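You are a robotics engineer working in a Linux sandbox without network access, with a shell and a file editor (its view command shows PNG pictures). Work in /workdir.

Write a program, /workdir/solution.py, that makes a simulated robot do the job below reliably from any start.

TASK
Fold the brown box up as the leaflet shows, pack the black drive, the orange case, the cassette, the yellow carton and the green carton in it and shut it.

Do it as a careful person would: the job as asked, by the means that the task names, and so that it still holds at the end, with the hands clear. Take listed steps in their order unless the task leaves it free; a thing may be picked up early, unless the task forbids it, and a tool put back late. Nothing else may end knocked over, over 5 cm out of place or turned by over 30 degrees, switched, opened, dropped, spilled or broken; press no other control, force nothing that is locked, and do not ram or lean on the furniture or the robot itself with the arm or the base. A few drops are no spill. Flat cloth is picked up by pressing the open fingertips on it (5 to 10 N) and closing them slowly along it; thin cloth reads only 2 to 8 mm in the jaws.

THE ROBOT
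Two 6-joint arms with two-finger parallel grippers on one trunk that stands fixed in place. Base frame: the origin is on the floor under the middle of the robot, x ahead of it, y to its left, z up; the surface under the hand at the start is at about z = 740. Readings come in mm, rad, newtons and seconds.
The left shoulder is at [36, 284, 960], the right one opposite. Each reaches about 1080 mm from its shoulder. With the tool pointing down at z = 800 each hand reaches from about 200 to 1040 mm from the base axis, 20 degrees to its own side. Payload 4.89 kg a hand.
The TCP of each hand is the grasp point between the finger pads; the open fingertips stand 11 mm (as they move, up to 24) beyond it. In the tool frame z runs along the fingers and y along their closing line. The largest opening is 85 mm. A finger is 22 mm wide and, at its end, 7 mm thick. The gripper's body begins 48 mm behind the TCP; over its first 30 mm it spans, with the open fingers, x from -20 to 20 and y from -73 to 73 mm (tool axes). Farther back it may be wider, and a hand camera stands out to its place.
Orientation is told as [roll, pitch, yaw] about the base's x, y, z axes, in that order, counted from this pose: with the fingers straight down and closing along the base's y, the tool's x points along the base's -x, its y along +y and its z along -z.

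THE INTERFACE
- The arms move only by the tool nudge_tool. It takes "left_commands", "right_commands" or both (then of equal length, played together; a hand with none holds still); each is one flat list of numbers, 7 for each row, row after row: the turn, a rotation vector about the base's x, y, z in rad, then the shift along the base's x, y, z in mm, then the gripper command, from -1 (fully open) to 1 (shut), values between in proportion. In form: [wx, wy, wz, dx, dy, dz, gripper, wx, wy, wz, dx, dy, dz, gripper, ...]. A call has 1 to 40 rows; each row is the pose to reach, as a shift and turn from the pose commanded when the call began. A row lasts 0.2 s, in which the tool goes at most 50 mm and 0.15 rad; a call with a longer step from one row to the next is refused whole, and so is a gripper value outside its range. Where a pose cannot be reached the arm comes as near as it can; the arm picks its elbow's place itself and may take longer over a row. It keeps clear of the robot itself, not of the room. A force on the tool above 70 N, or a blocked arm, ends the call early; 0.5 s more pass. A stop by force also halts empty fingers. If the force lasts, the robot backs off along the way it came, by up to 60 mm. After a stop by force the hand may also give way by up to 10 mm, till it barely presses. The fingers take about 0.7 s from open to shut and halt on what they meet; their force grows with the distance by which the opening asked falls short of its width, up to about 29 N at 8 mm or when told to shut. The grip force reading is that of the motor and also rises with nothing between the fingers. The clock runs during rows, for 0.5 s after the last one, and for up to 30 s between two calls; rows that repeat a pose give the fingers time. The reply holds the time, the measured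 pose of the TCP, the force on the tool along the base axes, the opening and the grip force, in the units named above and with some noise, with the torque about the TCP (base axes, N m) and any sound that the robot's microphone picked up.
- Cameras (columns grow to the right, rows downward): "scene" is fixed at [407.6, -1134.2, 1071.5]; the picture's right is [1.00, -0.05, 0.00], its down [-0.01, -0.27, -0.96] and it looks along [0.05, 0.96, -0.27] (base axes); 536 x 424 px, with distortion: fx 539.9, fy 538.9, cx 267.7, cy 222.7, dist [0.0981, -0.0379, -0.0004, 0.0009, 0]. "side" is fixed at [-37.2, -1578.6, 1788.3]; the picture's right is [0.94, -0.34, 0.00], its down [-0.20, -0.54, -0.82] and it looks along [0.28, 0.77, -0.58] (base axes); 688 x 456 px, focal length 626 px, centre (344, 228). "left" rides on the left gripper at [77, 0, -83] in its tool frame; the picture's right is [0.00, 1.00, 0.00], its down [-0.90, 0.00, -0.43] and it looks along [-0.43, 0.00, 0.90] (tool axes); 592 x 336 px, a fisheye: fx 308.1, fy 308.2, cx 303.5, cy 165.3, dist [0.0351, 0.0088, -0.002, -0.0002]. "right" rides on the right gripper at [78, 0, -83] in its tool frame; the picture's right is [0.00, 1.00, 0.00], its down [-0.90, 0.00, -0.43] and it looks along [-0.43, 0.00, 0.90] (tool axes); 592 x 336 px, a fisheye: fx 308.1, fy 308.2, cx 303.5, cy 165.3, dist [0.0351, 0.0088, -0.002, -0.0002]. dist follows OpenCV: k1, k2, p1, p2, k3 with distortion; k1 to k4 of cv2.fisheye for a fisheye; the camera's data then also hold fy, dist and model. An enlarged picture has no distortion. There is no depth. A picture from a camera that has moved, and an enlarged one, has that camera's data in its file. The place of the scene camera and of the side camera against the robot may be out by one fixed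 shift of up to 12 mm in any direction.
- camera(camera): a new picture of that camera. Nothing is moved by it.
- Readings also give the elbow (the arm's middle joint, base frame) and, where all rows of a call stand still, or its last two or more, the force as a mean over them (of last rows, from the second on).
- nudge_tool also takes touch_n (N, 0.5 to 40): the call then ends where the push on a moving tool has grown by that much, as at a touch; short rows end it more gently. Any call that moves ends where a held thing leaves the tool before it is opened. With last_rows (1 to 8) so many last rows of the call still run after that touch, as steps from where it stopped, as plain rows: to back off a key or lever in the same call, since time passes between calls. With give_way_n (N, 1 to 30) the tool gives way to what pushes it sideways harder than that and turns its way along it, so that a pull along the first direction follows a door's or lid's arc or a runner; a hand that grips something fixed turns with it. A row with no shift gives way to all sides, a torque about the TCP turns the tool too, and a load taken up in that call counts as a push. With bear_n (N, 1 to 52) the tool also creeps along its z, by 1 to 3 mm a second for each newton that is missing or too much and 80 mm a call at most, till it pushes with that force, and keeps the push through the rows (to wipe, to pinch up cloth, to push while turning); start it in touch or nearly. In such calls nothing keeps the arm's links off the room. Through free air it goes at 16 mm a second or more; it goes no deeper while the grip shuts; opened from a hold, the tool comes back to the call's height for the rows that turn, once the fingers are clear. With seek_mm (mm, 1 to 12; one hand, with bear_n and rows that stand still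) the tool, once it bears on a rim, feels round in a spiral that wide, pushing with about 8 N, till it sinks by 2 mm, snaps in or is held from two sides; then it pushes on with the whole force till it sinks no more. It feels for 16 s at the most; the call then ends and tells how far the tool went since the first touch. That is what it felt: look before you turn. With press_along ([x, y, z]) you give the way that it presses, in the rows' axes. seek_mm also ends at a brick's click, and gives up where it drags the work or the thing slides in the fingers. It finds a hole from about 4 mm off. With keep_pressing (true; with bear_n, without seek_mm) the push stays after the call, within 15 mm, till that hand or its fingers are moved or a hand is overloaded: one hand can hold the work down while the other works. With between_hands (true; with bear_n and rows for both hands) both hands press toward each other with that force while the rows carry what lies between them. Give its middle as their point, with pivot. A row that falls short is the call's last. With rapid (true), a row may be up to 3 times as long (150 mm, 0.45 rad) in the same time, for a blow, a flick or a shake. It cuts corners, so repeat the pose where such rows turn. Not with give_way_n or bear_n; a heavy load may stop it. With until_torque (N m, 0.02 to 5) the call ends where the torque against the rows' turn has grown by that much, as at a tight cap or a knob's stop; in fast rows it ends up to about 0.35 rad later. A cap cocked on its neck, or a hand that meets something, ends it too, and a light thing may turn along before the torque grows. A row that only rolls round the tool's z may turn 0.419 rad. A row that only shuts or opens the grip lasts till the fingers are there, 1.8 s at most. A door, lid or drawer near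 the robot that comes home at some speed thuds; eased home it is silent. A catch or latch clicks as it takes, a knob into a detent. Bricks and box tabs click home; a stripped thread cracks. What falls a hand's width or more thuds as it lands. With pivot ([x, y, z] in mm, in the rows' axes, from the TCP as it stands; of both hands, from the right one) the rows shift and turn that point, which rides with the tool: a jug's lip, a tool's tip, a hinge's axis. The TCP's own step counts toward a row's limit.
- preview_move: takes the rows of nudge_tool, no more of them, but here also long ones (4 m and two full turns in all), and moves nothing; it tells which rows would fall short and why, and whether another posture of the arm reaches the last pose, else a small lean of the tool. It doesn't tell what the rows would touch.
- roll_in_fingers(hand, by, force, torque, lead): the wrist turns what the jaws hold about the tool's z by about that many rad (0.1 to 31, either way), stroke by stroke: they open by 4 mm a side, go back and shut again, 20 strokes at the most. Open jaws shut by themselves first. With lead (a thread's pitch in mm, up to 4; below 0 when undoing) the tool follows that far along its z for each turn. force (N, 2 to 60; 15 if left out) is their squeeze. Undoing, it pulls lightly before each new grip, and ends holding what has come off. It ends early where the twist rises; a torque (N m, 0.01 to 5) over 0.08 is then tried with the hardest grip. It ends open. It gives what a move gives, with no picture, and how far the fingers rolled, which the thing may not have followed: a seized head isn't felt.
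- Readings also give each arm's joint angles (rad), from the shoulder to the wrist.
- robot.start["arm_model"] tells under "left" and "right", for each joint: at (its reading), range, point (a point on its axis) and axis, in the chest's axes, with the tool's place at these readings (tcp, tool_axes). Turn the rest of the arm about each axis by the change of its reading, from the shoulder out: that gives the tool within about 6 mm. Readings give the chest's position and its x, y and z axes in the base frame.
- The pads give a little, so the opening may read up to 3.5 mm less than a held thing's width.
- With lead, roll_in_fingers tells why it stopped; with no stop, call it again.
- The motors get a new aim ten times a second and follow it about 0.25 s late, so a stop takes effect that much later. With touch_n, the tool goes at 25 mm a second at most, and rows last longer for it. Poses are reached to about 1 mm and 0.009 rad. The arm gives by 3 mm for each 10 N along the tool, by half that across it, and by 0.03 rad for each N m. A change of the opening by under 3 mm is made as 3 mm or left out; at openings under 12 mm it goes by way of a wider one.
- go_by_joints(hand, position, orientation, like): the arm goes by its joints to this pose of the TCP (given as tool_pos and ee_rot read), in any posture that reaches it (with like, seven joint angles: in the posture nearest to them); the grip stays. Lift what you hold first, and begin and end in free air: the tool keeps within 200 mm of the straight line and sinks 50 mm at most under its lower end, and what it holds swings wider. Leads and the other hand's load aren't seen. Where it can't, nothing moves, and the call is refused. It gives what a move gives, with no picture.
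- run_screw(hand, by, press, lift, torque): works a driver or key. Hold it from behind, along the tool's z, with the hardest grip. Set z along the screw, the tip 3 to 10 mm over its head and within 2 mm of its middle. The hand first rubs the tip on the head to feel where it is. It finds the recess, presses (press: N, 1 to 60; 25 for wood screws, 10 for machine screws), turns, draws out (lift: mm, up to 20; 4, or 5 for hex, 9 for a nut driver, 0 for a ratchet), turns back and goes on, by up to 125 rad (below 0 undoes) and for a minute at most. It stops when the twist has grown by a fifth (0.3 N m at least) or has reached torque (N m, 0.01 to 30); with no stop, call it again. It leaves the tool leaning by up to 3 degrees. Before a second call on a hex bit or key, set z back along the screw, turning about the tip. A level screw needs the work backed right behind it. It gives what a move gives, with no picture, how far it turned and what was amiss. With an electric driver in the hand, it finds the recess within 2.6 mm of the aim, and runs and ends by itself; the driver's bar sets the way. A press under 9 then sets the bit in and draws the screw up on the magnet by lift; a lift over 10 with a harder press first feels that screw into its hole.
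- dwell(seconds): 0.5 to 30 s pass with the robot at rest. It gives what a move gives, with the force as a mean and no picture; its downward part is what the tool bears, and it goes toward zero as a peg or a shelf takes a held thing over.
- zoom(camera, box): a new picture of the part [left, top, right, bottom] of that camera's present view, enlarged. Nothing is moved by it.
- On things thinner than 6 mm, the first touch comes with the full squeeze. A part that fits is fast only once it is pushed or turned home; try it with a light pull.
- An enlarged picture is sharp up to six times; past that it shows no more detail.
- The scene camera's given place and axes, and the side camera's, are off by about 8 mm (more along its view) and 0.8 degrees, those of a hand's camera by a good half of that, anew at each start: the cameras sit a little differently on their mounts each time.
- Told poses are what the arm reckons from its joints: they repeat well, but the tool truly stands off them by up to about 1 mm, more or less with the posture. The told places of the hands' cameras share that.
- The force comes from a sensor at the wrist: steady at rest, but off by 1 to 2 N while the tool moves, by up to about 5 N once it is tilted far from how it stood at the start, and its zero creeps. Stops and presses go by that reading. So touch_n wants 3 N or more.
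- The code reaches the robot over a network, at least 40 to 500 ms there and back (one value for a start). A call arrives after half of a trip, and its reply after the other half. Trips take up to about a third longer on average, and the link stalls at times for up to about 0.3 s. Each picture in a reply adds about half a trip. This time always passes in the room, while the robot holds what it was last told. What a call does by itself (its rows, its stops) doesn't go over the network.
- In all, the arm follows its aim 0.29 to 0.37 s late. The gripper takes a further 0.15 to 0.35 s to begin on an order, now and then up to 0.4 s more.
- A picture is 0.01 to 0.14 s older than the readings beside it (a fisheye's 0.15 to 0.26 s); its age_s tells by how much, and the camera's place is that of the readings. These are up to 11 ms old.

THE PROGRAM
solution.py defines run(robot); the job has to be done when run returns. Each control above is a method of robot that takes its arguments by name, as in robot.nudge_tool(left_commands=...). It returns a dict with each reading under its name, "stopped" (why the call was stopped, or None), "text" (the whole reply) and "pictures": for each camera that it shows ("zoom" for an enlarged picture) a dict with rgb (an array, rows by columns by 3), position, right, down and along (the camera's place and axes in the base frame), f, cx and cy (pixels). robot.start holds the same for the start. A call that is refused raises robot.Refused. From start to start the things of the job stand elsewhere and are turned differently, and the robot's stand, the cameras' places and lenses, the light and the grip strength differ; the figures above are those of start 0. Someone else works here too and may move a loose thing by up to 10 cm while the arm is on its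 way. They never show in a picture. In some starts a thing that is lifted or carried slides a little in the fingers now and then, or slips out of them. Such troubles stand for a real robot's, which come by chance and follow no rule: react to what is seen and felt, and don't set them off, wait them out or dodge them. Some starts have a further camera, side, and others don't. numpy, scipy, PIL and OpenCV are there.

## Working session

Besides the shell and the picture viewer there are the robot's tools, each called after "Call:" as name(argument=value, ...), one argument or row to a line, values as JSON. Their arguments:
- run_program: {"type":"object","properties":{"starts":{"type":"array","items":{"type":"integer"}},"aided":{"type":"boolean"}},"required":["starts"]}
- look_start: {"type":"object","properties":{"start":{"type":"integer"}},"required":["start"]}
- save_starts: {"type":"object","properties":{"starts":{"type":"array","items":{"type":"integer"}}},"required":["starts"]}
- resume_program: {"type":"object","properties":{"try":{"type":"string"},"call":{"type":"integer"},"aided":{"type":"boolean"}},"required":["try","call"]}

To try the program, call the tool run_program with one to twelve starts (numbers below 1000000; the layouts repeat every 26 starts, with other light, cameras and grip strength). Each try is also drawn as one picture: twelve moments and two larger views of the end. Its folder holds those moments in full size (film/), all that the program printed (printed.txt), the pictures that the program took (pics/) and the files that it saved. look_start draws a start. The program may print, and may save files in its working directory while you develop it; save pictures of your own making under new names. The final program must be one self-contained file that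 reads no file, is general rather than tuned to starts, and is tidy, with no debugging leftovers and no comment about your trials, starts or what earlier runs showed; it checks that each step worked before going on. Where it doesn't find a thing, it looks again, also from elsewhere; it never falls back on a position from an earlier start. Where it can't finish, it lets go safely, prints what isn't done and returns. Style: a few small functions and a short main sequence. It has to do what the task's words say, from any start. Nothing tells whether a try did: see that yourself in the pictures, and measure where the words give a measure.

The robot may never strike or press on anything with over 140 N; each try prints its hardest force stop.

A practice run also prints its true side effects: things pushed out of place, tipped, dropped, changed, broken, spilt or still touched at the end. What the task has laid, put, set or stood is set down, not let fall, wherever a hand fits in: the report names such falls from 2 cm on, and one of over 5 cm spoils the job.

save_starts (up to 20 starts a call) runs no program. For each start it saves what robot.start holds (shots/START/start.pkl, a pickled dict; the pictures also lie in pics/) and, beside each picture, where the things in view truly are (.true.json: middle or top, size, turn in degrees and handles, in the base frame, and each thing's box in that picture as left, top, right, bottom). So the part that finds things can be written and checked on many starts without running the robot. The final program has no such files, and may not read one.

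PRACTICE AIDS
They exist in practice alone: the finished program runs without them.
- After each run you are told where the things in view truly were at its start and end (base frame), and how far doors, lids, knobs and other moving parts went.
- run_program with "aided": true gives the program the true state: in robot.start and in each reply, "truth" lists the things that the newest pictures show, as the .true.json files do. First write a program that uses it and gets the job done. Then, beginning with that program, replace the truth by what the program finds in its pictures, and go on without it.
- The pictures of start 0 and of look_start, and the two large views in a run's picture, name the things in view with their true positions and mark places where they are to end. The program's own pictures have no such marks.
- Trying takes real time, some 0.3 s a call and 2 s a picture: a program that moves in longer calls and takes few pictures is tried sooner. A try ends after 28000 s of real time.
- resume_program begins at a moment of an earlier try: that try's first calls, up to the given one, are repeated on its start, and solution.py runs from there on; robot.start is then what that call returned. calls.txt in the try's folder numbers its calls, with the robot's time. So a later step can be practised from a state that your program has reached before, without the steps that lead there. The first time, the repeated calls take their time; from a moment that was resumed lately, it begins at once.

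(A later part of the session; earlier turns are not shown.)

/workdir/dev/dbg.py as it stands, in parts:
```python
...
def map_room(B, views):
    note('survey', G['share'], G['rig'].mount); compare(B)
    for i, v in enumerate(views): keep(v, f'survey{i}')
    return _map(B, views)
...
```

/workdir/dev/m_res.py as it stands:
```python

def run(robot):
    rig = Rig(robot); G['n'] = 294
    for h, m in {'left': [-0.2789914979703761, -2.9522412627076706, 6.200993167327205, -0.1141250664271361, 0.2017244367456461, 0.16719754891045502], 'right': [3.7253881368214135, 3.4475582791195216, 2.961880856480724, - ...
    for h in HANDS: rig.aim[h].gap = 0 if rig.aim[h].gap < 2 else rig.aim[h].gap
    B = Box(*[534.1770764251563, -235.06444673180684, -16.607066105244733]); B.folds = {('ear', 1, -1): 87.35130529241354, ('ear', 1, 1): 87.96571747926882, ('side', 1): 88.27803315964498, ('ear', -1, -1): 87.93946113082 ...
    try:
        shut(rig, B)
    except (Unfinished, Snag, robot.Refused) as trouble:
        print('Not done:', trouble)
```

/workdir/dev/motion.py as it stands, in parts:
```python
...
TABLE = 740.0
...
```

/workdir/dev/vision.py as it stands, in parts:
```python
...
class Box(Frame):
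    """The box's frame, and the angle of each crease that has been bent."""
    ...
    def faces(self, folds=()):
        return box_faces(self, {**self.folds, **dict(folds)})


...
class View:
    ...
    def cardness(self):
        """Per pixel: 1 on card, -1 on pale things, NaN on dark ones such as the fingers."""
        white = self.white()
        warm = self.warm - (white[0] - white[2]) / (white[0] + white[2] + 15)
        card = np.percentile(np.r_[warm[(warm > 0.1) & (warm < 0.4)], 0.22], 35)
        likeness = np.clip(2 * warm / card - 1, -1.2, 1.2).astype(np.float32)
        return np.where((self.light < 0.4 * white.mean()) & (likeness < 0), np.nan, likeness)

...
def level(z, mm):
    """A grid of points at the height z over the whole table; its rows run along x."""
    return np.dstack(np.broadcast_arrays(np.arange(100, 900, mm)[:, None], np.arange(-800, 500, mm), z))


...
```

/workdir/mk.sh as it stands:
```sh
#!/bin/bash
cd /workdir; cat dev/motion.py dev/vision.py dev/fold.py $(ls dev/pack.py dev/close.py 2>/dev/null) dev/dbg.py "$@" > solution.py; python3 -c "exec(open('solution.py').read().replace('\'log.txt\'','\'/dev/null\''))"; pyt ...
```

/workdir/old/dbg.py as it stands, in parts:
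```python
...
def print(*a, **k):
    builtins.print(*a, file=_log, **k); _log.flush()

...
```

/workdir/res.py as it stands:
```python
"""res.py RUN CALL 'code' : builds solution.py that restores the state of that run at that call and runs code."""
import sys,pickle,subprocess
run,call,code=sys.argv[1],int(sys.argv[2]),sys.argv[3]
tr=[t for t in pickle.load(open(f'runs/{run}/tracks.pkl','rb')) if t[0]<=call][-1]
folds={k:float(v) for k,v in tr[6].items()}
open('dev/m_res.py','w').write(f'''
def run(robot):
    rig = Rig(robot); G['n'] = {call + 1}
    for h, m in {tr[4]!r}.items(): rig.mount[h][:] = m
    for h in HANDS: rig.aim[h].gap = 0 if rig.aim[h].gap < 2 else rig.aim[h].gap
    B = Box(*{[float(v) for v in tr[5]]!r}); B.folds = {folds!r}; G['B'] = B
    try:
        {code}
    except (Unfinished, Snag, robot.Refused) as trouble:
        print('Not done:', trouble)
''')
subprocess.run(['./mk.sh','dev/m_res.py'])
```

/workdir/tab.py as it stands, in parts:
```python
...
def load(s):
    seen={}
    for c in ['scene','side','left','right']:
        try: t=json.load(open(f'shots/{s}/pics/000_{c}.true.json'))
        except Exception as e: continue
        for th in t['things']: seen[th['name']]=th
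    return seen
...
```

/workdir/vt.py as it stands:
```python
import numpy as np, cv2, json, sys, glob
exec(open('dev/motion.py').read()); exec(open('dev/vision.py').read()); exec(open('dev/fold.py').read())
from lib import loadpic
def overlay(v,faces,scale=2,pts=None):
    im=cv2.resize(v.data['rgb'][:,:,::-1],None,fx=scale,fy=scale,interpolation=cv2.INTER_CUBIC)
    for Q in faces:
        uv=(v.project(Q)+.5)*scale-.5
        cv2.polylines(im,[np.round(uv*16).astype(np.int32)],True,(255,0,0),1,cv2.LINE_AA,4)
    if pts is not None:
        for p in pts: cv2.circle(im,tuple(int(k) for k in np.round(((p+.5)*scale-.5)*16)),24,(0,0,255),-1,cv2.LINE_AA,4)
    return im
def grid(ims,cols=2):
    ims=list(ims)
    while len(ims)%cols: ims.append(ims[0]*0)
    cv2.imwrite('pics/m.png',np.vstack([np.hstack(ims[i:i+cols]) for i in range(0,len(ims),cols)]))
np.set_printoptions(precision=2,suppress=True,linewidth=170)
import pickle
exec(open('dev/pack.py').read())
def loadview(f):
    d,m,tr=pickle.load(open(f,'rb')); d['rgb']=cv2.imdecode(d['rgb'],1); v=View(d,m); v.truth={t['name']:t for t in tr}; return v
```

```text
truly, at the end (base frame, mm): brown box middle [591.0, -165.0, 741.0], turned -172.0 degrees; black drive middle [546.0, -158.0, 751.0], turned -82.0 degrees; brown box inside top [592.0, -166.0, 743.0], turned -172.0 degrees; orange case middle [562.0, -215.0, 751.0], turned -172.0 degrees; cassette middle [634.0, -161.0, 751.0], turned -82.0 degrees; yellow carton middle [633.0, -211.0, 756.0], turned -82.0 degrees; green carton middle [618.0, -109.0, 756.0], turned -82.0 degrees; brown box back wall middle [604.0, -251.0, 767.0], turned to 87.5 degrees (shut 90.0, open 0.0); brown box lid middle [592.0, -172.0, 792.0], turned to 92.8 degrees (shut 90.0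, open 0.0); brown box right back ear middle [536.0, -257.0, 767.0], turned to 89.4 degrees (shut 90.0, open 0.0); brown box left back ear middle [670.0, -238.0, 767.0], turned to 89.4 degrees (shut 90.0, open 0.0); brown box right lid wing middle [500.0, -181.0, 772.0], turned to 88.9 degrees (shut 90.0, open 0.0); brown box left lid wing middle [683.0, -155.0, 772.0], turned to 89.7 degrees (shut 90.0, open 0.0); brown box right side middle [496.0, -178.0, 767.0], turned to 89.6 degrees (shut 90.0, open 0.0); brown box left side middle [687.0, -151.0, 767.0], turned to 89.6 degrees (shut 90.0, open 0.0); brown box wall top middle [580.0, -82.0, 793.0], turned to 88.1 degrees (shut 90.0, open 0.0)
truly, parts that move: brown box back wall turns from 90 (shut) to 0 (open) degrees: -0 at the start, -1.2 to 90.5 on the way, 87.5 at the end; brown box left side turns from 90 (shut) to 0 (open) degrees: 0 at the start, 0 to 150.1 on the way, 89.6 at the end; brown box left back ear turns from 90 (shut) to 0 (open) degrees: 0 at the start, -41 to 150 on the way, 89.4 at the end; brown box right side turns from 90 (shut) to 0 (open) degrees: 0 at the start, 0 to 153.2 on the way, 89.6 at the end; brown box right back ear turns from 90 (shut) to 0 (open) degrees: 0 at the start, -52.8 to 149.3 on the way, 89.4 at the end; brown box front wall turns from 90 (shut) to 0 (open) degrees: -0 at the start, -0.1 to 90.5 on the way, 89.5 at the end; brown box right lid wing turns from 90 (shut) to 0 (open) degrees: 0 at the start, 0 to 154.2 on the way, 88.9 at the end; brown box lid turns from 90 (shut) to 0 (open) degrees: 0 at the start, -0.4 to 92.8 on the way, 92.8 at the end

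start 35: the program ran to its end; ended at 769 s after 361 calls; force stops 0; side effects: none; picture: runs/031_start35/film.png
truly, at the start (base frame, mm): brown box middle [456.0, -201.0, 741.0], turned -160.0 degrees; black drive middle [602.0, 195.0, 752.0], turned -71.0 degrees; brown box inside top [457.0, -202.0, 743.0], turned -160.0 degrees; orange case middle [636.0, 120.0, 752.0], turned -79.0 degrees; cassette middle [491.0, 82.0, 752.0], turned -72.0 degrees; yellow carton middle [468.0, 161.0, 757.0], turned -78.0 degrees; green carton middle [559.0, 120.0, 757.0], turned 18.0 degrees; brown box left back ear middle [609.0, -264.0, 741.0], turned to 0.0 degrees (shut 90.0, open 0.0); rushes tray middle [548.0, 138.0, 745.0], turned -74.0 degrees; box leaflet middle [829.0, -323.0, 873.0], turned -96.0 degrees; brown box left side middle [571.0, -159.0, 741.0], turned to 0.0 degrees (shut 90.0, open 0.0); brown box left lid wing middle [638.0, -371.0, 741.0], turned to 0.0 degrees (shut 90.0, open 0.0); brown box back wall middle [495.0, -306.0, 741.0], turned to -0.0 degrees (shut 90.0, open 0.0); brown box lid middle [531.0, -407.0, 741.0], turned to 0.0 degrees (shut 90.0, open 0.0); green audio lead middle [661.0, 324.0, 746.0]; brown box left front ear middle [533.0, -53.0, 741.0], turned to -0.0 degrees (shut 90.0, open 0.0)
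truly, at the end (base frame, mm): brown box middle [465.0, -205.0, 741.0], turned -157.0 degrees; black drive middle [419.0, -210.0, 751.0], turned -68.0 degrees; brown box inside top [466.0, -207.0, 743.0], turned -157.0 degrees; orange case middle [450.0, -261.0, 751.0], turned -157.0 degrees; cassette middle [506.0, -191.0, 751.0], turned -68.0 degrees; yellow carton middle [519.0, -241.0, 756.0], turned -68.0 degrees; green carton middle [479.0, -145.0, 756.0], turned -68.0 degrees; brown box lid flap middle [507.0, -306.0, 958.0], turned to 46.7 degrees (shut 90.0, open 0.0); brown box lid middle [512.0, -318.0, 861.0], turned to 40.0 degrees (shut 90.0, open 0.0); brown box right lid wing middle [420.0, -335.0, 865.0], turned to 90.0 degrees (shut 90.0, open 0.0); brown box left lid wing middle [590.0, -265.0, 865.0], turned to 90.1 degrees (shut 90.0, open 0.0)
truly, parts that move: brown box left back ear turns from 90 (shut) to 0 (open) degrees: 0 at the start, -49.2 to 150.5 on the way, 87 at the end; brown box left side turns from 90 (shut) to 0 (open) degrees: 0 at the start, 0 to 152.2 on the way, 89.6 at the end; brown box left lid wing turns from 90 (shut) to 0 (open) degrees: 0 at the start, 0 to 155.6 on the way, 90.1 at the end; brown box back wall turns from 90 (shut) to 0 (open) degrees: -0 at the start, -0.8 to 48.6 on the way, 48.6 at the end; brown box lid turns from 90 (shut) to 0 (open) degrees: 0 at the start, -0.5 to 70.6 on the way, 40 at the end; brown box left front ear turns from 90 (shut) to 0 (open) degrees: -0 at the start, -49.2 to 152.9 on the way, 89.6 at the end; brown box front wall turns from 90 (shut) to 0 (open) degrees: -0 at the start, -0.1 to 90.5 on the way, 89.4 at the end; brown box right back ear turns from 90 (shut) to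 0 (open) degrees: 0 at the start, -61.1 to 150.4 on the way, 87.2 at the end
Stopped: the lid does not stay shut. Not done: shut the box

start 36: the program ran to its end; ended at 160 s after 75 calls; force stops 0; side effects: none; picture: runs/031_start36/film.png
truly, at the start (base frame, mm): brown box middle [408.0, -195.0, 741.0], turned 170.0 degrees; black drive middle [399.0, 69.0, 752.0], turned 101.0 degrees; brown box inside top [408.0, -197.0, 743.0], turned 170.0 degrees; orange case middle [375.0, 148.0, 752.0], turned 93.0 degrees; cassette middle [524.0, 166.0, 752.0], turned 100.0 degrees; yellow carton middle [536.0, 84.0, 757.0], turned 94.0 degrees; green carton middle [451.0, 137.0, 757.0], turned -170.0 degrees; blue audio plug middle [641.0, 348.0, 751.0], turned 90.0 degrees; yellow audio plug middle [641.0, 392.0, 751.0], turned 90.0 degrees; red audio plug middle [641.0, 304.0, 751.0], turned 90.0 degrees; blue audio plug middle [691.0, 372.0, 751.0], turned 90.0 degrees; audio lead tray middle [600.0, 338.0, 745.0], turned -90.0 degrees; red audio plug middle [691.0, 328.0, 751.0], turned 90.0 degrees; blue audio lead middle [561.0, 362.0, 746.0]; yellow audio plug middle [691.0, 416.0, 751.0], turned 90.0 degrees; yellow audio lead middle [561.0, 406.0, 746.0]
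truly, at the end (base frame, mm): brown box middle [410.0, -205.0, 742.0], turned 170.0 degrees; black drive middle [399.0, 69.0, 752.0], turned 101.0 degrees; brown box inside top [409.0, -207.0, 743.0], turned 170.0 degrees; orange case middle [375.0, 148.0, 752.0], turned 93.0 degrees; cassette middle [524.0, 166.0, 752.0], turned 100.0 degrees; yellow carton middle [536.0, 84.0, 757.0], turned 94.0 degrees; green carton middle [451.0, 137.0, 757.0], turned -170.0 degrees; brown box front wall middle [430.0, -95.0, 742.0], turned to 0.1 degrees (shut 90.0, open 0.0); brown box left side middle [503.0, -222.0, 767.0], turned to 93.6 degrees (shut 90.0, open 0.0); brown box left front ear middle [539.0, -120.0, 768.0], turned to -36.3 degrees (shut 90.0, open 0.0); brown box wall top middle [435.0, -66.0, 742.0], turned to 0.1 degrees (shut 90.0, open 0.0); brown box inner wall middle [441.0, -38.0, 742.0], turned to 0.0 degrees (shut 90.0, open 0.0); brown box right front ear middle [310.0, -72.0, 742.0], turned to 0.0 degrees (shut 90.0, open 0.0); brown box right side middle [290.0, -183.0, 742.0], turned to 0.0 degrees (shut 90.0, open 0.0); brown box back wall middle [389.0, -316.0, 742.0], turned to -0.0 degrees (shut 90.0, open 0.0); brown box left back ear middle [500.0, -330.0, 768.0], turned to -36.3 degrees (shut 90.0, open 0.0)
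truly, parts that move: brown box left side turns from 90 (shut) to 0 (open) degrees: -0 at the start, -0 to 157.2 on the way, 93.6 at the end; brown box left back ear turns from 90 (shut) to 0 (open) degrees: 0 at the start, -66.4 to 0 on the way, -36.3 at the end; brown box back wall turns from 90 (shut) to 0 (open) degrees: 0 at the start, 0 to 0.1 on the way, -0 at the end; brown box right side turns from 90 (shut) to 0 (open) degrees: -0 at the start, -0 to -0 on the way, 0 at the end; brown box front wall turns from 90 (shut) to 0 (open) degrees: -0 at the start, -0 to 0.1 on the way, 0.1 at the end; brown box right back ear turns from 90 (shut) to 0 (open) degrees: 0 at the start, 0 to 0 on the way, 0 at the end; brown box wall top turns from 90 (shut) to 0 (open) degrees: 0 at the start, 0 to 0.1 on the way, 0.1 at the end; brown box left front ear turns from 90 (shut) to 0 (open) degrees: -0 at the start, -66.4 to -0 on the way, -36.3 at the end
Stopped: the ('side', 1) does not stand. Not done: fold the box, pack the black drive, pack the orange case, pack the cassette, pack the yellow carton, pack the green carton, shut the box

start 37: the program ran to its end; ended at 697 s after 309 calls; force stops 0; side effects: none; picture: runs/031_start37/film.png
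truly, at the start (base frame, mm): brown box middle [533.0, -100.0, 741.0], turned 173.0 degrees; black drive middle [556.0, 278.0, 752.0], turned -82.0 degrees; brown box inside top [533.0, -102.0, 743.0], turned 173.0 degrees; orange case middle [576.0, 197.0, 752.0], turned -90.0 degrees; cassette middle [426.0, 187.0, 752.0], turned -83.0 degrees; yellow carton middle [418.0, 270.0, 757.0], turned -89.0 degrees; green carton middle [500.0, 212.0, 757.0], turned 7.0 degrees; green audio lead middle [661.0, 375.0, 746.0]; red audio lead middle [661.0, 419.0, 746.0]; green audio plug middle [741.0, 360.0, 751.0], turned 90.0 degrees; blue audio lead middle [661.0, 463.0, 746.0]; red audio plug middle [741.0, 404.0, 751.0], turned 90.0 degrees; audio lead tray middle [700.0, 438.0, 745.0], turned -90.0 degrees; blue audio plug middle [741.0, 448.0, 751.0], turned 90.0 degrees; yellow audio lead middle [661.0, 507.0, 746.0]; rushes tray middle [492.0, 231.0, 745.0], turned -85.0 degrees
truly, at the end (base frame, mm): brown box middle [535.0, -94.0, 741.0], turned 173.0 degrees; black drive middle [493.0, -75.0, 751.0], turned -98.0 degrees; brown box inside top [535.0, -96.0, 743.0], turned 173.0 degrees; orange case middle [493.0, -135.0, 751.0], turned 173.0 degrees; cassette middle [578.0, -103.0, 751.0], turned -97.0 degrees; yellow carton middle [563.0, -151.0, 756.0], turned -97.0 degrees; green carton middle [577.0, -48.0, 756.0], turned -98.0 degrees; brown box back wall middle [524.0, -181.0, 767.0], turned to 87.5 degrees (shut 90.0, open 0.0); brown box lid middle [534.0, -101.0, 792.0], turned to 92.8 degrees (shut 90.0, open 0.0); brown box right back ear middle [457.0, -168.0, 767.0], turned to 89.4 degrees (shut 90.0, open 0.0); brown box left back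 ear middle [592.0, -186.0, 767.0], turned to 89.4 degrees (shut 90.0, open 0.0); brown box right lid wing middle [443.0, -86.0, 772.0], turned to 89.5 degrees (shut 90.0, open 0.0); brown box left lid wing middle [625.0, -110.0, 772.0], turned to 91.6 degrees (shut 90.0, open 0.0); brown box right side middle [439.0, -82.0, 767.0], turned to 89.6 degrees (shut 90.0, open 0.0); brown box left side middle [631.0, -107.0, 767.0], turned to 89.6 degrees (shut 90.0, open 0.0); brown box wall top middle [546.0, -12.0, 793.0], turned to 89.8 degrees (shut 90.0, open 0.0)
truly, parts that move: brown box back wall turns from 90 (shut) to 0 (open) degrees: -0 at the start, -1.7 to 90.5 on the way, 87.5 at the end; brown box left side turns from 90 (shut) to 0 (open) degrees: 0 at the start, 0 to 154.3 on the way, 89.6 at the end; brown box front wall turns from 90 (shut) to 0 (open) degrees: -0 at the start, -0.1 to 90.5 on the way, 89.5 at the end; brown box left back ear turns from 90 (shut) to 0 (open) degrees: 0 at the start, -56.5 to 150 on the way, 89.4 at the end; brown box right side turns from 90 (shut) to 0 (open) degrees: 0 at the start, 0 to 153.7 on the way, 89.6 at the end; brown box wall top turns from 90 (shut) to 0 (open) degrees: -0 at the start, -0 to 95.1 on the way, 89.8 at the end; brown box inner wall turns from 90 (shut) to 0 (open) degrees: -0 at the start, -0 to 154.7 on the way, 90 at the end; brown box right front ear turns from 90 (shut) to 0 (open) degrees: -0 at the start, -54.6 to 150.3 on the way, 89.6 at the end

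start 38: the program ran to its end; ended at 133 s after 59 calls; force stops 0; side effects: none; picture: runs/031_start38/film.png
truly, at the start (base frame, mm): brown box middle [439.0, -263.0, 741.0], turned 176.0 degrees; black drive middle [470.0, 127.0, 752.0], turned -85.0 degrees; brown box inside top [439.0, -265.0, 743.0], turned 176.0 degrees; orange case middle [484.0, 45.0, 752.0], turned -93.0 degrees; cassette middle [334.0, 44.0, 752.0], turned -86.0 degrees; yellow carton middle [332.0, 127.0, 757.0], turned -92.0 degrees; green carton middle [410.0, 65.0, 757.0], turned 4.0 degrees; box leaflet middle [732.0, -458.0, 873.0], turned -94.0 degrees; green audio plug middle [691.0, 234.0, 751.0], turned 90.0 degrees; red audio plug middle [641.0, 254.0, 751.0], turned 90.0 degrees; red audio plug middle [691.0, 278.0, 751.0], turned 90.0 degrees; green audio plug middle [641.0, 210.0, 751.0], turned 90.0 degrees; blue audio plug middle [641.0, 298.0, 751.0], turned 90.0 degrees; blue audio plug middle [691.0, 322.0, 751.0], turned 90.0 degrees; yellow audio plug middle [641.0, 342.0, 751.0], turned 90.0 degrees; brown box left back ear middle [552.0, -384.0, 741.0], turned to 0.0 degrees (shut 90.0, open 0.0)
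truly, at the end (base frame, mm): brown box middle [439.0, -264.0, 741.0], turned 175.0 degrees; black drive middle [470.0, 127.0, 752.0], turned -85.0 degrees; brown box inside top [439.0, -266.0, 743.0], turned 175.0 degrees; orange case middle [484.0, 45.0, 752.0], turned -93.0 degrees; cassette middle [334.0, 44.0, 752.0], turned -86.0 degrees; yellow carton middle [332.0, 127.0, 757.0], turned -92.0 degrees; green carton middle [410.0, 65.0, 757.0], turned 4.0 degrees; brown box front wall middle [448.0, -152.0, 742.0], turned to 0.1 degrees (shut 90.0, open 0.0); brown box left side middle [534.0, -272.0, 767.0], turned to 94.1 degrees (shut 90.0, open 0.0); brown box left front ear middle [560.0, -167.0, 768.0], turned to -38.0 degrees (shut 90.0, open 0.0); brown box wall top middle [451.0, -123.0, 742.0], turned to -0.0 degrees (shut 90.0, open 0.0); brown box inner wall middle [453.0, -95.0, 742.0], turned to -0.0 degrees (shut 90.0, open 0.0); brown box right front ear middle [327.0, -142.0, 742.0], turned to 0.0 degrees (shut 90.0, open 0.0); brown box right side middle [317.0, -254.0, 742.0], turned to 0.0 degrees (shut 90.0, open 0.0); brown box back wall middle [430.0, -376.0, 741.0], turned to 0.0 degrees (shut 90.0, open 0.0); brown box left back ear middle [542.0, -379.0, 768.0], turned to -38.0 degrees (shut 90.0, open 0.0)
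truly, parts that move: brown box left back ear turns from 90 (shut) to 0 (open) degrees: 0 at the start, -68 to 0 on the way, -38 at the end; brown box left side turns from 90 (shut) to 0 (open) degrees: 0 at the start, 0 to 157.6 on the way, 94.1 at the end; brown box left lid wing turns from 90 (shut) to 0 (open) degrees: 0 at the start, 0 to 0 on the way, 0 at the end; brown box back wall turns from 90 (shut) to 0 (open) degrees: -0 at the start, -0 to 0.1 on the way, 0 at the end; brown box front wall turns from 90 (shut) to 0 (open) degrees: -0 at the start, -0 to 0.1 on the way, 0.1 at the end; brown box right side turns from 90 (shut) to 0 (open) degrees: 0 at the start, 0 to 0 on the way, 0 at the end; brown box right back ear turns from 90 (shut) to 0 (open) degrees: 0 at the start, 0 to 0 on the way, 0 at the end; brown box wall top turns from 90 (shut) to 0 (open) degrees: -0 at the start, -0 to -0 on the way, -0 at the end
Stopped: the ('side', 1) does not stand. Not done: fold the box, pack the black drive, pack the orange case, pack the cassette, pack the yellow carton, pack the green carton, shut the box

start 39: the program ran to its end; ended at 695 s after 308 calls; force stops 0; side effects: none; picture: runs/031_start39/film.png
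truly, at the start (base frame, mm): brown box middle [522.0, -194.0, 741.0], turned -178.0 degrees; black drive middle [541.0, 177.0, 752.0], turned -89.0 degrees; brown box inside top [522.0, -195.0, 743.0], turned -178.0 degrees; orange case middle [551.0, 95.0, 752.0], turned -97.0 degrees; cassette middle [401.0, 104.0, 752.0], turned -90.0 degrees; yellow carton middle [404.0, 187.0, 757.0], turned -96.0 degrees; green carton middle [477.0, 119.0, 757.0], turned 0.0 degrees; blue audio plug middle [741.0, 348.0, 751.0], turned 90.0 degrees; yellow audio plug middle [741.0, 392.0, 751.0], turned 90.0 degrees; blue audio lead middle [661.0, 362.0, 746.0]; audio lead tray middle [700.0, 338.0, 745.0], turned -90.0 degrees; red audio plug middle [741.0, 304.0, 751.0], turned 90.0 degrees; yellow audio lead middle [661.0, 406.0, 746.0]; red audio lead middle [661.0, 318.0, 746.0]; blue audio plug middle [791.0, 372.0, 751.0], turned 90.0 degrees; red audio plug middle [791.0, 328.0, 751.0], turned 90.0 degrees
truly, at the end (base frame, mm): brown box middle [525.0, -195.0, 741.0], turned -177.0 degrees; black drive middle [481.0, -185.0, 751.0], turned -87.0 degrees; brown box inside top [525.0, -197.0, 743.0], turned -177.0 degrees; orange case middle [492.0, -243.0, 751.0], turned -177.0 degrees; cassette middle [568.0, -195.0, 751.0], turned -87.0 degrees; yellow carton middle [563.0, -246.0, 756.0], turned -87.0 degrees; green carton middle [557.0, -141.0, 756.0], turned -87.0 degrees; brown box back wall middle [530.0, -283.0, 767.0], turned to 87.5 degrees (shut 90.0, open 0.0); brown box lid middle [525.0, -202.0, 792.0], turned to 92.7 degrees (shut 90.0, open 0.0); brown box right back ear middle [462.0, -283.0, 767.0], turned to 89.4 degrees (shut 90.0,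 open 0.0); brown box left back ear middle [598.0, -275.0, 767.0], turned to 89.4 degrees (shut 90.0, open 0.0); brown box right lid wing middle [433.0, -205.0, 772.0], turned to 89.7 degrees (shut 90.0, open 0.0); brown box left lid wing middle [617.0, -194.0, 772.0], turned to 90.7 degrees (shut 90.0, open 0.0); brown box right side middle [428.0, -201.0, 767.0], turned to 89.6 degrees (shut 90.0, open 0.0); brown box left side middle [621.0, -190.0, 767.0], turned to 89.8 degrees (shut 90.0, open 0.0); brown box wall top middle [520.0, -112.0, 792.0], turned to 91.7 degrees (shut 90.0, open 0.0)
truly, parts that move: brown box back wall turns from 90 (shut) to 0 (open) degrees: -0 at the start, -1.1 to 90.5 on the way, 87.5 at the end; brown box right side turns from 90 (shut) to 0 (open) degrees: 0 at the start, 0 to 154.6 on the way, 89.6 at the end; brown box left side turns from 90 (shut) to 0 (open) degrees: 0 at the start, 0 to 153.5 on the way, 89.8 at the end; brown box front wall turns from 90 (shut) to 0 (open) degrees: -0 at the start, -0.1 to 90.5 on the way, 89.5 at the end; brown box right back ear turns from 90 (shut) to 0 (open) degrees: 0 at the start, -57.7 to 150.1 on the way, 89.4 at the end; brown box left back ear turns from 90 (shut) to 0 (open) degrees: 0 at the start, -53.8 to 150.7 on the way, 89.4 at the end; brown box lid turns from 90 (shut) to 0 (open) degrees: 0 at the start, -0.5 to 92.7 on the way, 92.7 at the end; brown box wall top turns from 90 (shut) to 0 (open) degrees: -0 at the start, -0 to 94.7 on the way, 91.7 at the end
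```

```bash
cd /workdir; cat > summ.sh <<'E'
#!/bin/bash
# summ.sh RUNNO : one line per start
for d in $(ls -d runs/$1_start* | sort -V); do
  echo "$(basename $d) t=$(grep '^#' $d/log.txt | tail -1 | cut -d' ' -f1,2) minshare=$(grep SEE $d/log.txt | awk '$2!="at"{print $2}' | sort -n | head -1) prise=$(grep -c ' prise .*' $d/log.txt) takes=$(grep ' take L' $d/log.txt | wc -l) notfound=$(grep -c 'NOT FOUND' $d/log.txt) reach=$(grep -c 'short by' $d/log.txt) thud=$(grep -c thud $d/log.txt) stops=$(grep STOP $d/log.txt | grep -vc 'held thing') | $(tr '\n' ' ' < $d/printed.txt | cut -c1-200)"
done
E
chmod +x summ.sh; ./summ.sh 031
```

```text
031_start27 t=#329 818s minshare=0.89 prise=42 takes=25 notfound=2 reach=0 thud=0 stops=0 | 
031_start28 t=#316 747s minshare=0.81 prise=42 takes=25 notfound=0 reach=0 thud=0 stops=0 | 
031_start29 t=#300 662s minshare=0.87 prise=42 takes=25 notfound=0 reach=0 thud=0 stops=1 | 
031_start30 t=#327 729s minshare=0.80 prise=42 takes=25 notfound=5 reach=0 thud=0 stops=3 | 
031_start31 t=#174 373s minshare=0.82 prise=36 takes=0 notfound=0 reach=0 thud=0 stops=0 | Stopped: the front wall does not lock. Not done: fold the box, pack the black drive, pack the orange case, pack the cassette, pack the yellow carton, pack the green carton, shut the box 
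031_start33 t=#351 760s minshare=0.82 prise=42 takes=35 notfound=9 reach=0 thud=0 stops=4 | 
031_start34 t=#309 680s minshare=0.86 prise=42 takes=25 notfound=0 reach=0 thud=0 stops=0 | 
031_start35 t=#361 769s minshare=0.02 prise=42 takes=25 notfound=0 reach=36 thud=0 stops=1 | Stopped: the lid does not stay shut. Not done: shut the box 
031_start36 t=#75 160s minshare=0.70 prise=18 takes=0 notfound=0 reach=0 thud=0 stops=0 | Stopped: the ('side', 1) does not stand. Not done: fold the box, pack the black drive, pack the orange case, pack the cassette, pack the yellow carton, pack the green carton, shut the box 
031_start37 t=#308 696s minshare=0.93 prise=42 takes=25 notfound=0 reach=0 thud=0 stops=0 | 
031_start38 t=#59 133s minshare=0.65 prise=6 takes=0 notfound=0 reach=0 thud=0 stops=0 | Stopped: the ('side', 1) does not stand. Not done: fold the box, pack the black drive, pack the orange case, pack the cassette, pack the yellow carton, pack the green carton, shut the box 
031_start39 t=#307 694s minshare=0.91 prise=42 takes=25 notfound=4 reach=0 thud=0 stops=1 | 
```

```bash
cd /workdir; grep -E "SEE|PLACE" runs/031_start38/log.txt | cut -c1-170; echo; grep -E "SEE|PLACE" runs/031_start36/log.txt | cut -c1-170; echo; awk '/ bring_lid /{f=1} f' runs/031_start35/log.txt | grep -v "row 1 (" | head -24 | sed 's/e+-=.*fr=[0-9/]* //; s/left hand out of reach, approached as far as the arm can//' | cut -c1-170
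```

```text
  SEE#20  at [ 439.3 -263.7] -4.0 err [ 0.3 -0.7  0. ] 
  PLACE [ 439.3 -263.7] -4 -> [ 439.3 -263.7] -4 room [39.2 39.2] strain [array([0., 0., 0.]), array([0.])]
  SEE#24 0.96 [] at [ 440.4 -264. ] -4.1 err [ 1.4  0.1 -0.1] 
  SEE#35 0.68 ['s+'] at [ 439.8 -264.3] -4.3 err [ 0.8 -0.3  0.7] e+-=-25/-27 e++=-25/-27 s+=40/88
  SEE#41 0.66 ['s+'] at [ 440.  -264.5] -4.4 err [ 1.1 -0.5  0.6] e+-=-25/-34 e++=-25/-34 s+=30/92
  SEE#47 0.68 ['s+'] at [ 439.5 -264.5] -4.4 err [0.5 0.5 0.6] e+-=-25/-37 e++=-25/-37 s+=31/94
  SEE#53 0.65 ['s+'] at [ 440.3 -265.1] -4.5 err [ 1.3 -0.   0.5] e+-=-25/-38 e++=-25/-38 s+=30/94

  SEE#20  at [ 408.8 -194.5] -10.2 err [ 0.7  0.7 -0.2] 
  PLACE [ 408.8 -194.5] -10 -> [ 408.8 -206.5] -10 room [69.8 17.6] strain [array([0., 0., 0.]), array([0.])]
  SEE#28 0.97 [] at [ 409.7 -204.4] -10.1 err [ 0.6  0.7 -0.1] 
  PLACE [ 409.7 -204.4] -10 -> [ 409.7 -204.4] -10 room [69.4 15.7] strain [array([0., 0., 0.]), array([0.])]
  SEE#32 0.94 [] at [ 410.  -203.6] -10.1 err [ 0.7  1.6 -0.1] 
  SEE#43 0.71 ['s+'] at [ 409.1 -203.8] -10.5 err [-0.1  1.2 -0.5] e+-=-25/-26 e++=-25/-26 s+=9/88
  SEE#57 0.73 ['s+'] at [ 409.9 -204. ] -10.5 err [-0.3  1.  -0.5] e+-=-25/-26 e++=-25/-26 s+=18/88
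  SEE#63 0.70 ['s+'] at [ 410.3 -204.3] -10.6 err [ 0.1  0.7 -0.6] e+-=-25/-35 e++=-25/-35 s+=28/93
  SEE#69 0.70 ['s+'] at [ 410.2 -204.3] -10.6 err [0.1 0.7 0.4] e+-=-25/-36 e++=-25/-36 s+=28/94

#268 610s bring_lid L [ 55.1 120.6 139.2] F[-0.5  0.5  0.2] g0 
#269 612s back_up L [ 54.6 109.8  30.2] F[-0.6  0.8  0.1] g0 
#270 613s back_up L [55.  98.5 29.7] F[-0.3  1.4  0.9] g0 
#271 616s bring_lid R [  55.  -281.2   31.7] F[-0.7 -0.9 -1.4] g0 
#272 622s bring_lid R [ 55.    9.7 139.3] F[-0.7 -1.2 -0.3] g0 li=49
#273 625s bring_lid L [-35.  149.9 149.5] F[0.2 0.3 0.1] g85 e+-=90
#274 627s bring_lid R [55.2 34.4 97.8] F[-1.4 -0.8  0.4] g0 li=70
#275 629s act L [-20.4 120.  137.8] F[ 0.  -0.1  0.8] g0 
  SEE#276 1.00 [] at [ 464.8 -205.8] 22.5 err [-0.9 -1.5 -0.5] w+=88/90 w-=90/nan fl=47/47 li=71/70 ba=91/nan
    HEARD : row 4 (row 4: the arm would meet the other arm; short by 6.0 mm and 0.017 rad)
#288 642s tuck_flap L [-33.6  58.4 135.4] F[0.1 0.5 0.4] g82 
#289 643s until L [-33.5  58.3 136.4] F[0.3 0.2 0.3] g85 
#290 644s until L [-33.7  58.8 206.2] F[ 0.2  0.3 -0.1] g85 
#291 647s park L [ -0.4 329.7 289.5] F[ 0.3 -1.   0. ] g0 
#292 651s park R [   0.4 -330.1  290. ] F[-0.6 -0.1  0.6] g0 li=40 ba=48
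#293 654s closed R [  -0.  -124.8  239.2] F[-0.3  0.3 -0.3] g0 e+-=87
  SEE#294 0.02 ['li'] at [ 464.8 -205.8] 22.5 err [-0.9 -1.5 -0.5] e+-=88/87 e++=88/nan s+=89/90 e--=88/87 e-+=88/nan s-=90/90 ri=90/nan in=90/nan fr=89/nan w+=88/90 w-=9
#295 656s park R [   0.3 -329.8  290.1] F[0.4 0.8 0.3] g0 
#296 659s see L [ 20.1 109.7 217.5] F[ 0.2 -0.9  0.6] g0 
  SEE#297 0.99 ['ba', 'li'] at [ 465.6 -204.1] 22.6 err [ 0.5 -0.3 -0.4] w+=88/90 w-=89/nan fl=58/47 li=40/40 ba=48/nan
#298 663s bring_lid L [ 54.9 119.4 139.9] F[-0.6  0.3  0.1] g0 
#299 664s back_up L [ 54.6 109.7  30.5] F[-0.6  0.1  0.6] g0 
#300 666s back_up L [55.6 97.9 30. ] F[-0.3  2.   0.7] g0 
#301 669s bring_lid R [  55.1 -280.8   32.2] F[-0.8 -1.  -0.8] g0 
```

```bash
cd /workdir; awk '/in=/{f=1} f' runs/031_start31/log.txt | sed 's/e+-=.*s-=[0-9/]* //' | cut -c1-130 | head -52
```

```text
  SEE#79 0.95 ['in'] at [ 472.6 -205.5] -0.1 err [-0.4  1.5 -0.1] ri=12/nan in=-14/nan
#80 186s prise L [ -0.  158.6   6.2] F[-0.2  0.2  1.3] g85 
#81 188s prise L [  0.2 159.6   4.4] F[-3.1  4.9 15.1] g85 
#82 189s prise L [ -0.  159.3   5.4] F[-0.9  2.1  7.8] g85 
#83 193s prise L [  0.6 154.8   5.3] F[-1.3 13.2  8.6] g85 
#84 196s prise L [ -0.4 118.5  48.1] F[-0.1  0.5 -0.6] g85 fr=4
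#85 198s prise L [  0.1 151.5  44.7] F[ 0.  -0.1 -0.3] g85 
#86 200s prise L [ -0.5 158.3   6.2] F[-0.5 -0.6  2.1] g85 
#87 202s prise L [ -0.6 159.6   4.9] F[-3.2  4.  13.6] g85 
#88 203s prise L [ -0.6 159.3   5.4] F[-1.9  2.4  8.7] g85 
#89 207s prise L [  0.5 145.7   5.2] F[-0.2  8.4  8.7] g85 
#90 210s prise L [ -0.1 110.5  48.1] F[0.8 4.2 1.4] g85 in=14 ri=51 fr=7
#91 212s prise L [ -0.6 142.8  44.2] F[-0.   0.1 -0.6] g85 in=1 ri=23 fr=-0
#92 213s push_over L [  0.  164.5  12. ] F[0.1 0.4 0.3] g60 
#93 222s push_over L [ 0.5 70.5 24.4] F[-0.5  4.   1.9] g61 in=8 ri=151 e++=94 e-+=94
#94 224s push_over L [  0.4 127.9  47.3] F[-0.2  0.5 -0.7] g60 in=2 ri=88 e++=87 e-+=87
#95 226s see L [ 41.6 119.3 174.2] F[-0.4  1.   1.6] g0 
  SEE#96 0.90 ['in'] at [ 473.2 -208.6] 0.0 err [0.2 0.4 0. ] ri=12/nan in=89/2
#97 229s prise L [  0.6 109.2   5.7] F[ 0.3  0.2 -0.4] g85 
#98 231s prise L [ -0.1 109.    1.9] F[-1.3  1.5  5.8] g85 
#99 232s prise L [ -0.1 109.2   2. ] F[-2.1  0.6  2.8] g85 
#100 235s prise L [ 0.5 95.6  1.6] F[-0.2  8.5  4.7] g85 ri=98
#101 239s prise L [ 0.1 56.9 50.6] F[ 0.5  4.1 -1.4] g85 ri=83 fr=76 e++=90 e-+=92
#102 240s prise L [-0.4 90.9 46.1] F[ 0.2 -0.1  0.1] g85 fr=36 e++=87 e-+=87
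#103 243s see L [ 41.7 120.6 174.3] F[-0.2  0.8  1.3] g0 
  SEE#104 0.87 ['fr'] at [ 473.2 -207.6] 0.1 err [0.2 1.4 0.1] ri=12/nan in=89/1 fr=42/36
#105 245s fold_front R [ -2.3 -34.   34.1] F[0.3 0.3 0.2] g0  OFF 11
#106 247s hold R [  0.1 -34.7  10.1] F[0.3 0.3 0.8] g0 
#107 249s hold R [  0.6 -34.8   5.4] F[-5.   1.  26.8] g0 
#108 251s roll_in L [-9.8 97.5 28.1] F[-0.9  1.7 -1.1] g85 
#109 253s roll_in L [-9.5 53.  59.3] F[-0.8  6.1 -4.7] g85 ri=78 fr=84 e-+=98 e++=96
#110 255s roll_in L [-9.4 66.4 52.6] F[ 0.4  3.  -1.6] g53 
#111 256s roll_in L [-9.8 68.6 42.4] F[-1.3  2.7  0.5] g43 ri=96 e-+=96 e++=94 s+=90 s-=90
#112 258s roll_in L [-9.3 70.7 38.3] F[-0.1 -1.3  7.6] g37 ri=93 in=20 fr=86
    STOP stopped in row 4 (left hand): the held thing left the tool; the commanded pose is now the measured one
#113 260s roll_in L [-8.9 75.  30.8] F[ 1.1 -1.8  0.5] g26 in=48 e-+=91 e++=90
#114 261s roll_in L [-8.9 78.5 26.6] F[-0.6 -1.3 11.1] g19 ri=98 in=61
#115 263s roll_in L [-8.9 78.6 26.3] F[  1.2 -13.6   9.5] g19 
#116 264s lock_tabs R [ -0.1 -34.5  63.7] F[0.4 0.9 0.1] g0  OFF 12
#117 267s lock_tabs R [76.  83.1 66.1] F[ 0.9 -3.   1.2] g0 
#118 269s lock_tabs R [76.  83.1 51.2] F[-2.4 -0.4 11.8] g0 
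#119 272s lock_tabs R [76.2 83.1 50.9] F[-8.  -0.3 33.6] g0 
#120 274s lock_tabs R [76.8 82.9 50.7] F[-10.9  -0.8  46.4] g0 
#121 277s lock_tabs L [-7.8 83.2 26.8] F[ 0.5 -1.1  1.6] g30 in=50
#122 278s lock_tabs R [75.9 82.9 62. ] F[0.1 0.5 0.3] g0 in=47 OFF 19
#123 280s lock_tabs R [   0.5 -119.8  140.2] F[0.4 1.2 0.5] g0 
#124 282s lock_tabs L [ -9.7  83.3 120.8] F[-0.2  0.  -0.4] g30 in=32 ri=80 fr=50 e-+=87 e++=87 s-=87
#125 284s see L [ 41.4 120.5 174.6] F[-0.2  0.6  1.3] g0 
  SEE#126 0.85 ['fr'] at [ 472.6 -200.5] 0.2 err [-0.4  0.5  0.2] e+-=-24/-26 e++=88/87 s+=87/nan e--=-20/-21 e-+=88/87 s-=86/nan 
#127 286s hold R [  0.4 -33.5  11.2] F[-0.1  0.   1.2] g0 
#128 288s hold R [  0.2 -34.8   5.5] F[-5.5  1.  26.5] g0 
#129 291s roll_in L [-10.5  96.2  28.6] F[-0.7  1.6 -0.5] g85 
```

```bash
cd /workdir; cat > t_inner.py <<'E'
import re,sys,glob
for d in sorted(glob.glob(sys.argv[1])):
    L=open(d+'/log.txt').read().split('\n'); st={'ri':0,'in':0,'fr':0}; out=[]
    for l in L:
        if not l.startswith('#'): continue
        for k,v in re.findall(r' (ri|in|fr)=(-?\d+)',l): st[k]=int(v)
        w=l.split()
        if w[3]=='L' and w[2] in('prise','push_over'):
            n=[float(x) for x in re.findall(r'-?\d+\.\d*',l)]
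            out.append((w[2][1],n,dict(st)))
        if w[2]=='roll_in': break
    o=out[:9]
    if len(o)==9: print(d[9:],f"z{o[3][1][2]:.1f} y{o[3][1][1]:.0f} Fy{o[3][1][4]:.0f}",*[f"{k}:{s['ri']}/{s['in']}/{s['fr']}" for k,n,s in (o[4],o[5],o[7],o[8])])
E
python3 t_inner.py 'runs/0[23][19]_start*' 2>/dev/null || python3 t_inner.py 'runs/031_start*'; python3 t_inner.py 'runs/029_start*';  grep PLACE runs/031_start31/log.txt
cat > t_room.py <<'E'
exec(open('vt.py').read())
ims=[]
for d in sys.argv[1:]:
    V=[loadview(f) for f in sorted(glob.glob(f'runs/{d}/view*survey*.pkl'))]
    b=V[-1].truth['brown box']; B=Box(*b['centre'][:2],b['yaw']%360-180); room=map_room(B,V)
    g=level(TABLE,3); im=np.full((*g.shape[:2],3),255,np.uint8)
    for i in range(len(g)): im[i][room(g[i])<1]=0
    for f in B.faces(): cv2.polylines(im,[np.round((f[:,1::-1]-(-800,100))/3).astype(np.int32)],True,(0,160,255))
    im=cv2.resize(im[::-1,::-1][40:,60:400],(592,336*592//340*227//336),interpolation=cv2.INTER_NEAREST)[:336]
    ims+= [im, V[-1].data['rgb'][:,:,::-1]]
grid(ims,2)
E
python3 t_room.py 031_start31
```

```text
start0 z1.6 y149 Fy13 r:14/60/0 r:3/28/0 u:12/153/0 u:4/89/0
start19 z1.6 y150 Fy12 r:13/62/0 r:2/29/0 u:10/154/0 u:3/90/0
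start25 z1.1 y150 Fy13 r:12/63/0 r:2/30/0 u:10/154/0 u:2/90/0
start6 z1.2 y150 Fy12 r:11/65/0 r:1/31/0 u:10/155/0 u:1/90/0
start27 z0.7 y151 Fy13 r:14/61/0 r:3/29/0 u:11/153/0 u:3/89/0
start28 z1.0 y150 Fy12 r:16/58/0 r:5/27/0 u:14/151/0 u:6/88/0
start29 z1.0 y150 Fy12 r:12/63/0 r:2/30/0 u:10/154/0 u:2/90/0
start30 z1.8 y150 Fy12 r:12/62/0 r:2/29/0 u:10/154/0 u:3/89/0
start31 z11.8 y152 Fy11 r:0/0/0 r:0/0/0 u:0/0/0 u:0/0/0
start33 z1.2 y150 Fy12 r:11/65/0 r:1/30/0 u:10/155/0 u:2/90/0
start34 z1.7 y151 Fy12 r:14/60/0 r:3/28/0 u:12/153/0 u:4/89/0
start35 z1.9 y150 Fy11 r:12/63/0 r:2/30/0 u:10/155/0 u:2/90/0
start37 z2.0 y150 Fy11 r:12/64/0 r:2/30/0 u:10/155/0 u:2/90/0
start39 z1.3 y150 Fy13 r:12/63/0 r:2/29/0 u:10/154/0 u:3/89/0
start0 z1.6 y149 Fy13 r:14/60/0 r:3/28/0 u:12/153/0 u:4/89/0
start19 z1.6 y150 Fy12 r:13/62/0 r:2/29/0 u:10/154/0 u:3/90/0
start25 z1.1 y150 Fy13 r:12/63/0 r:2/30/0 u:10/154/0 u:2/90/0
start6 z1.2 y150 Fy12 r:11/65/0 r:1/31/0 u:10/155/0 u:1/90/0
  PLACE [ 468.4 -205.6] -1 -> [ 468.4 -205.6] -1 room [46.4  4.4] strain [array([0., 0., 0.]), array([0.])]
```

View /workdir/pics/m.png

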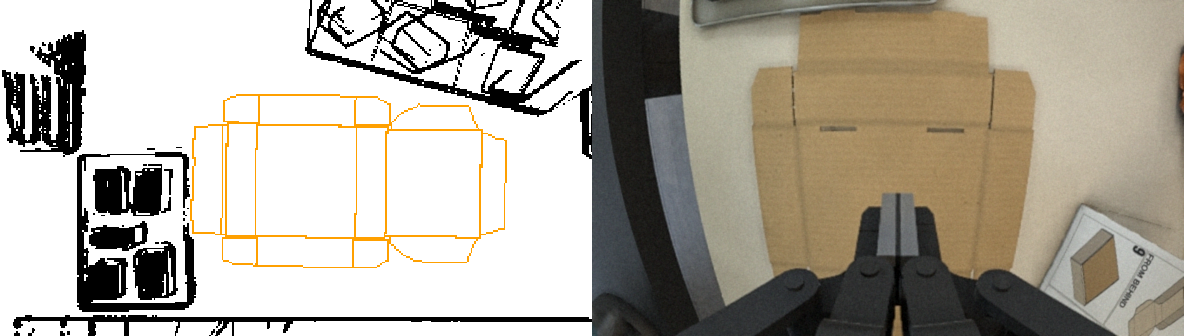

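```bash
cd /workdir; cat > t_view.py <<'E'
exec(open('vt.py').read())
ims=[]
for a in sys.argv[1:]:
    d,n=a.split(':'); n=int(n)
    v=loadview(f'runs/{d}/view{n:03d}_box.pkl')
    tr=[t for t in pickle.load(open(f'runs/{d}/tracks.pkl','rb')) if t[0]==n][0]
    B=Box(*tr[5]); B.folds={**tr[6],**{k:a for k,a in tr[3].items() if k in tr[6]}}
    ims.append(overlay(v,B.faces(),1))
    c=v.cardness(); im=cv2.cvtColor(np.uint8(np.clip(np.nan_to_num(c)*100+128,0,255)),8); im[np.isnan(c)]=(120,0,0); ims.append(im)
grid(ims,2)
E
python3 t_view.py 031_start38:35 031_start36:43 031_start37:$(grep -m1 "\['s+'\]" runs/031_start37/log.txt | sed 's/.*SEE#\([0-9]*\).*/\1/')
```

```text
(no output)
```

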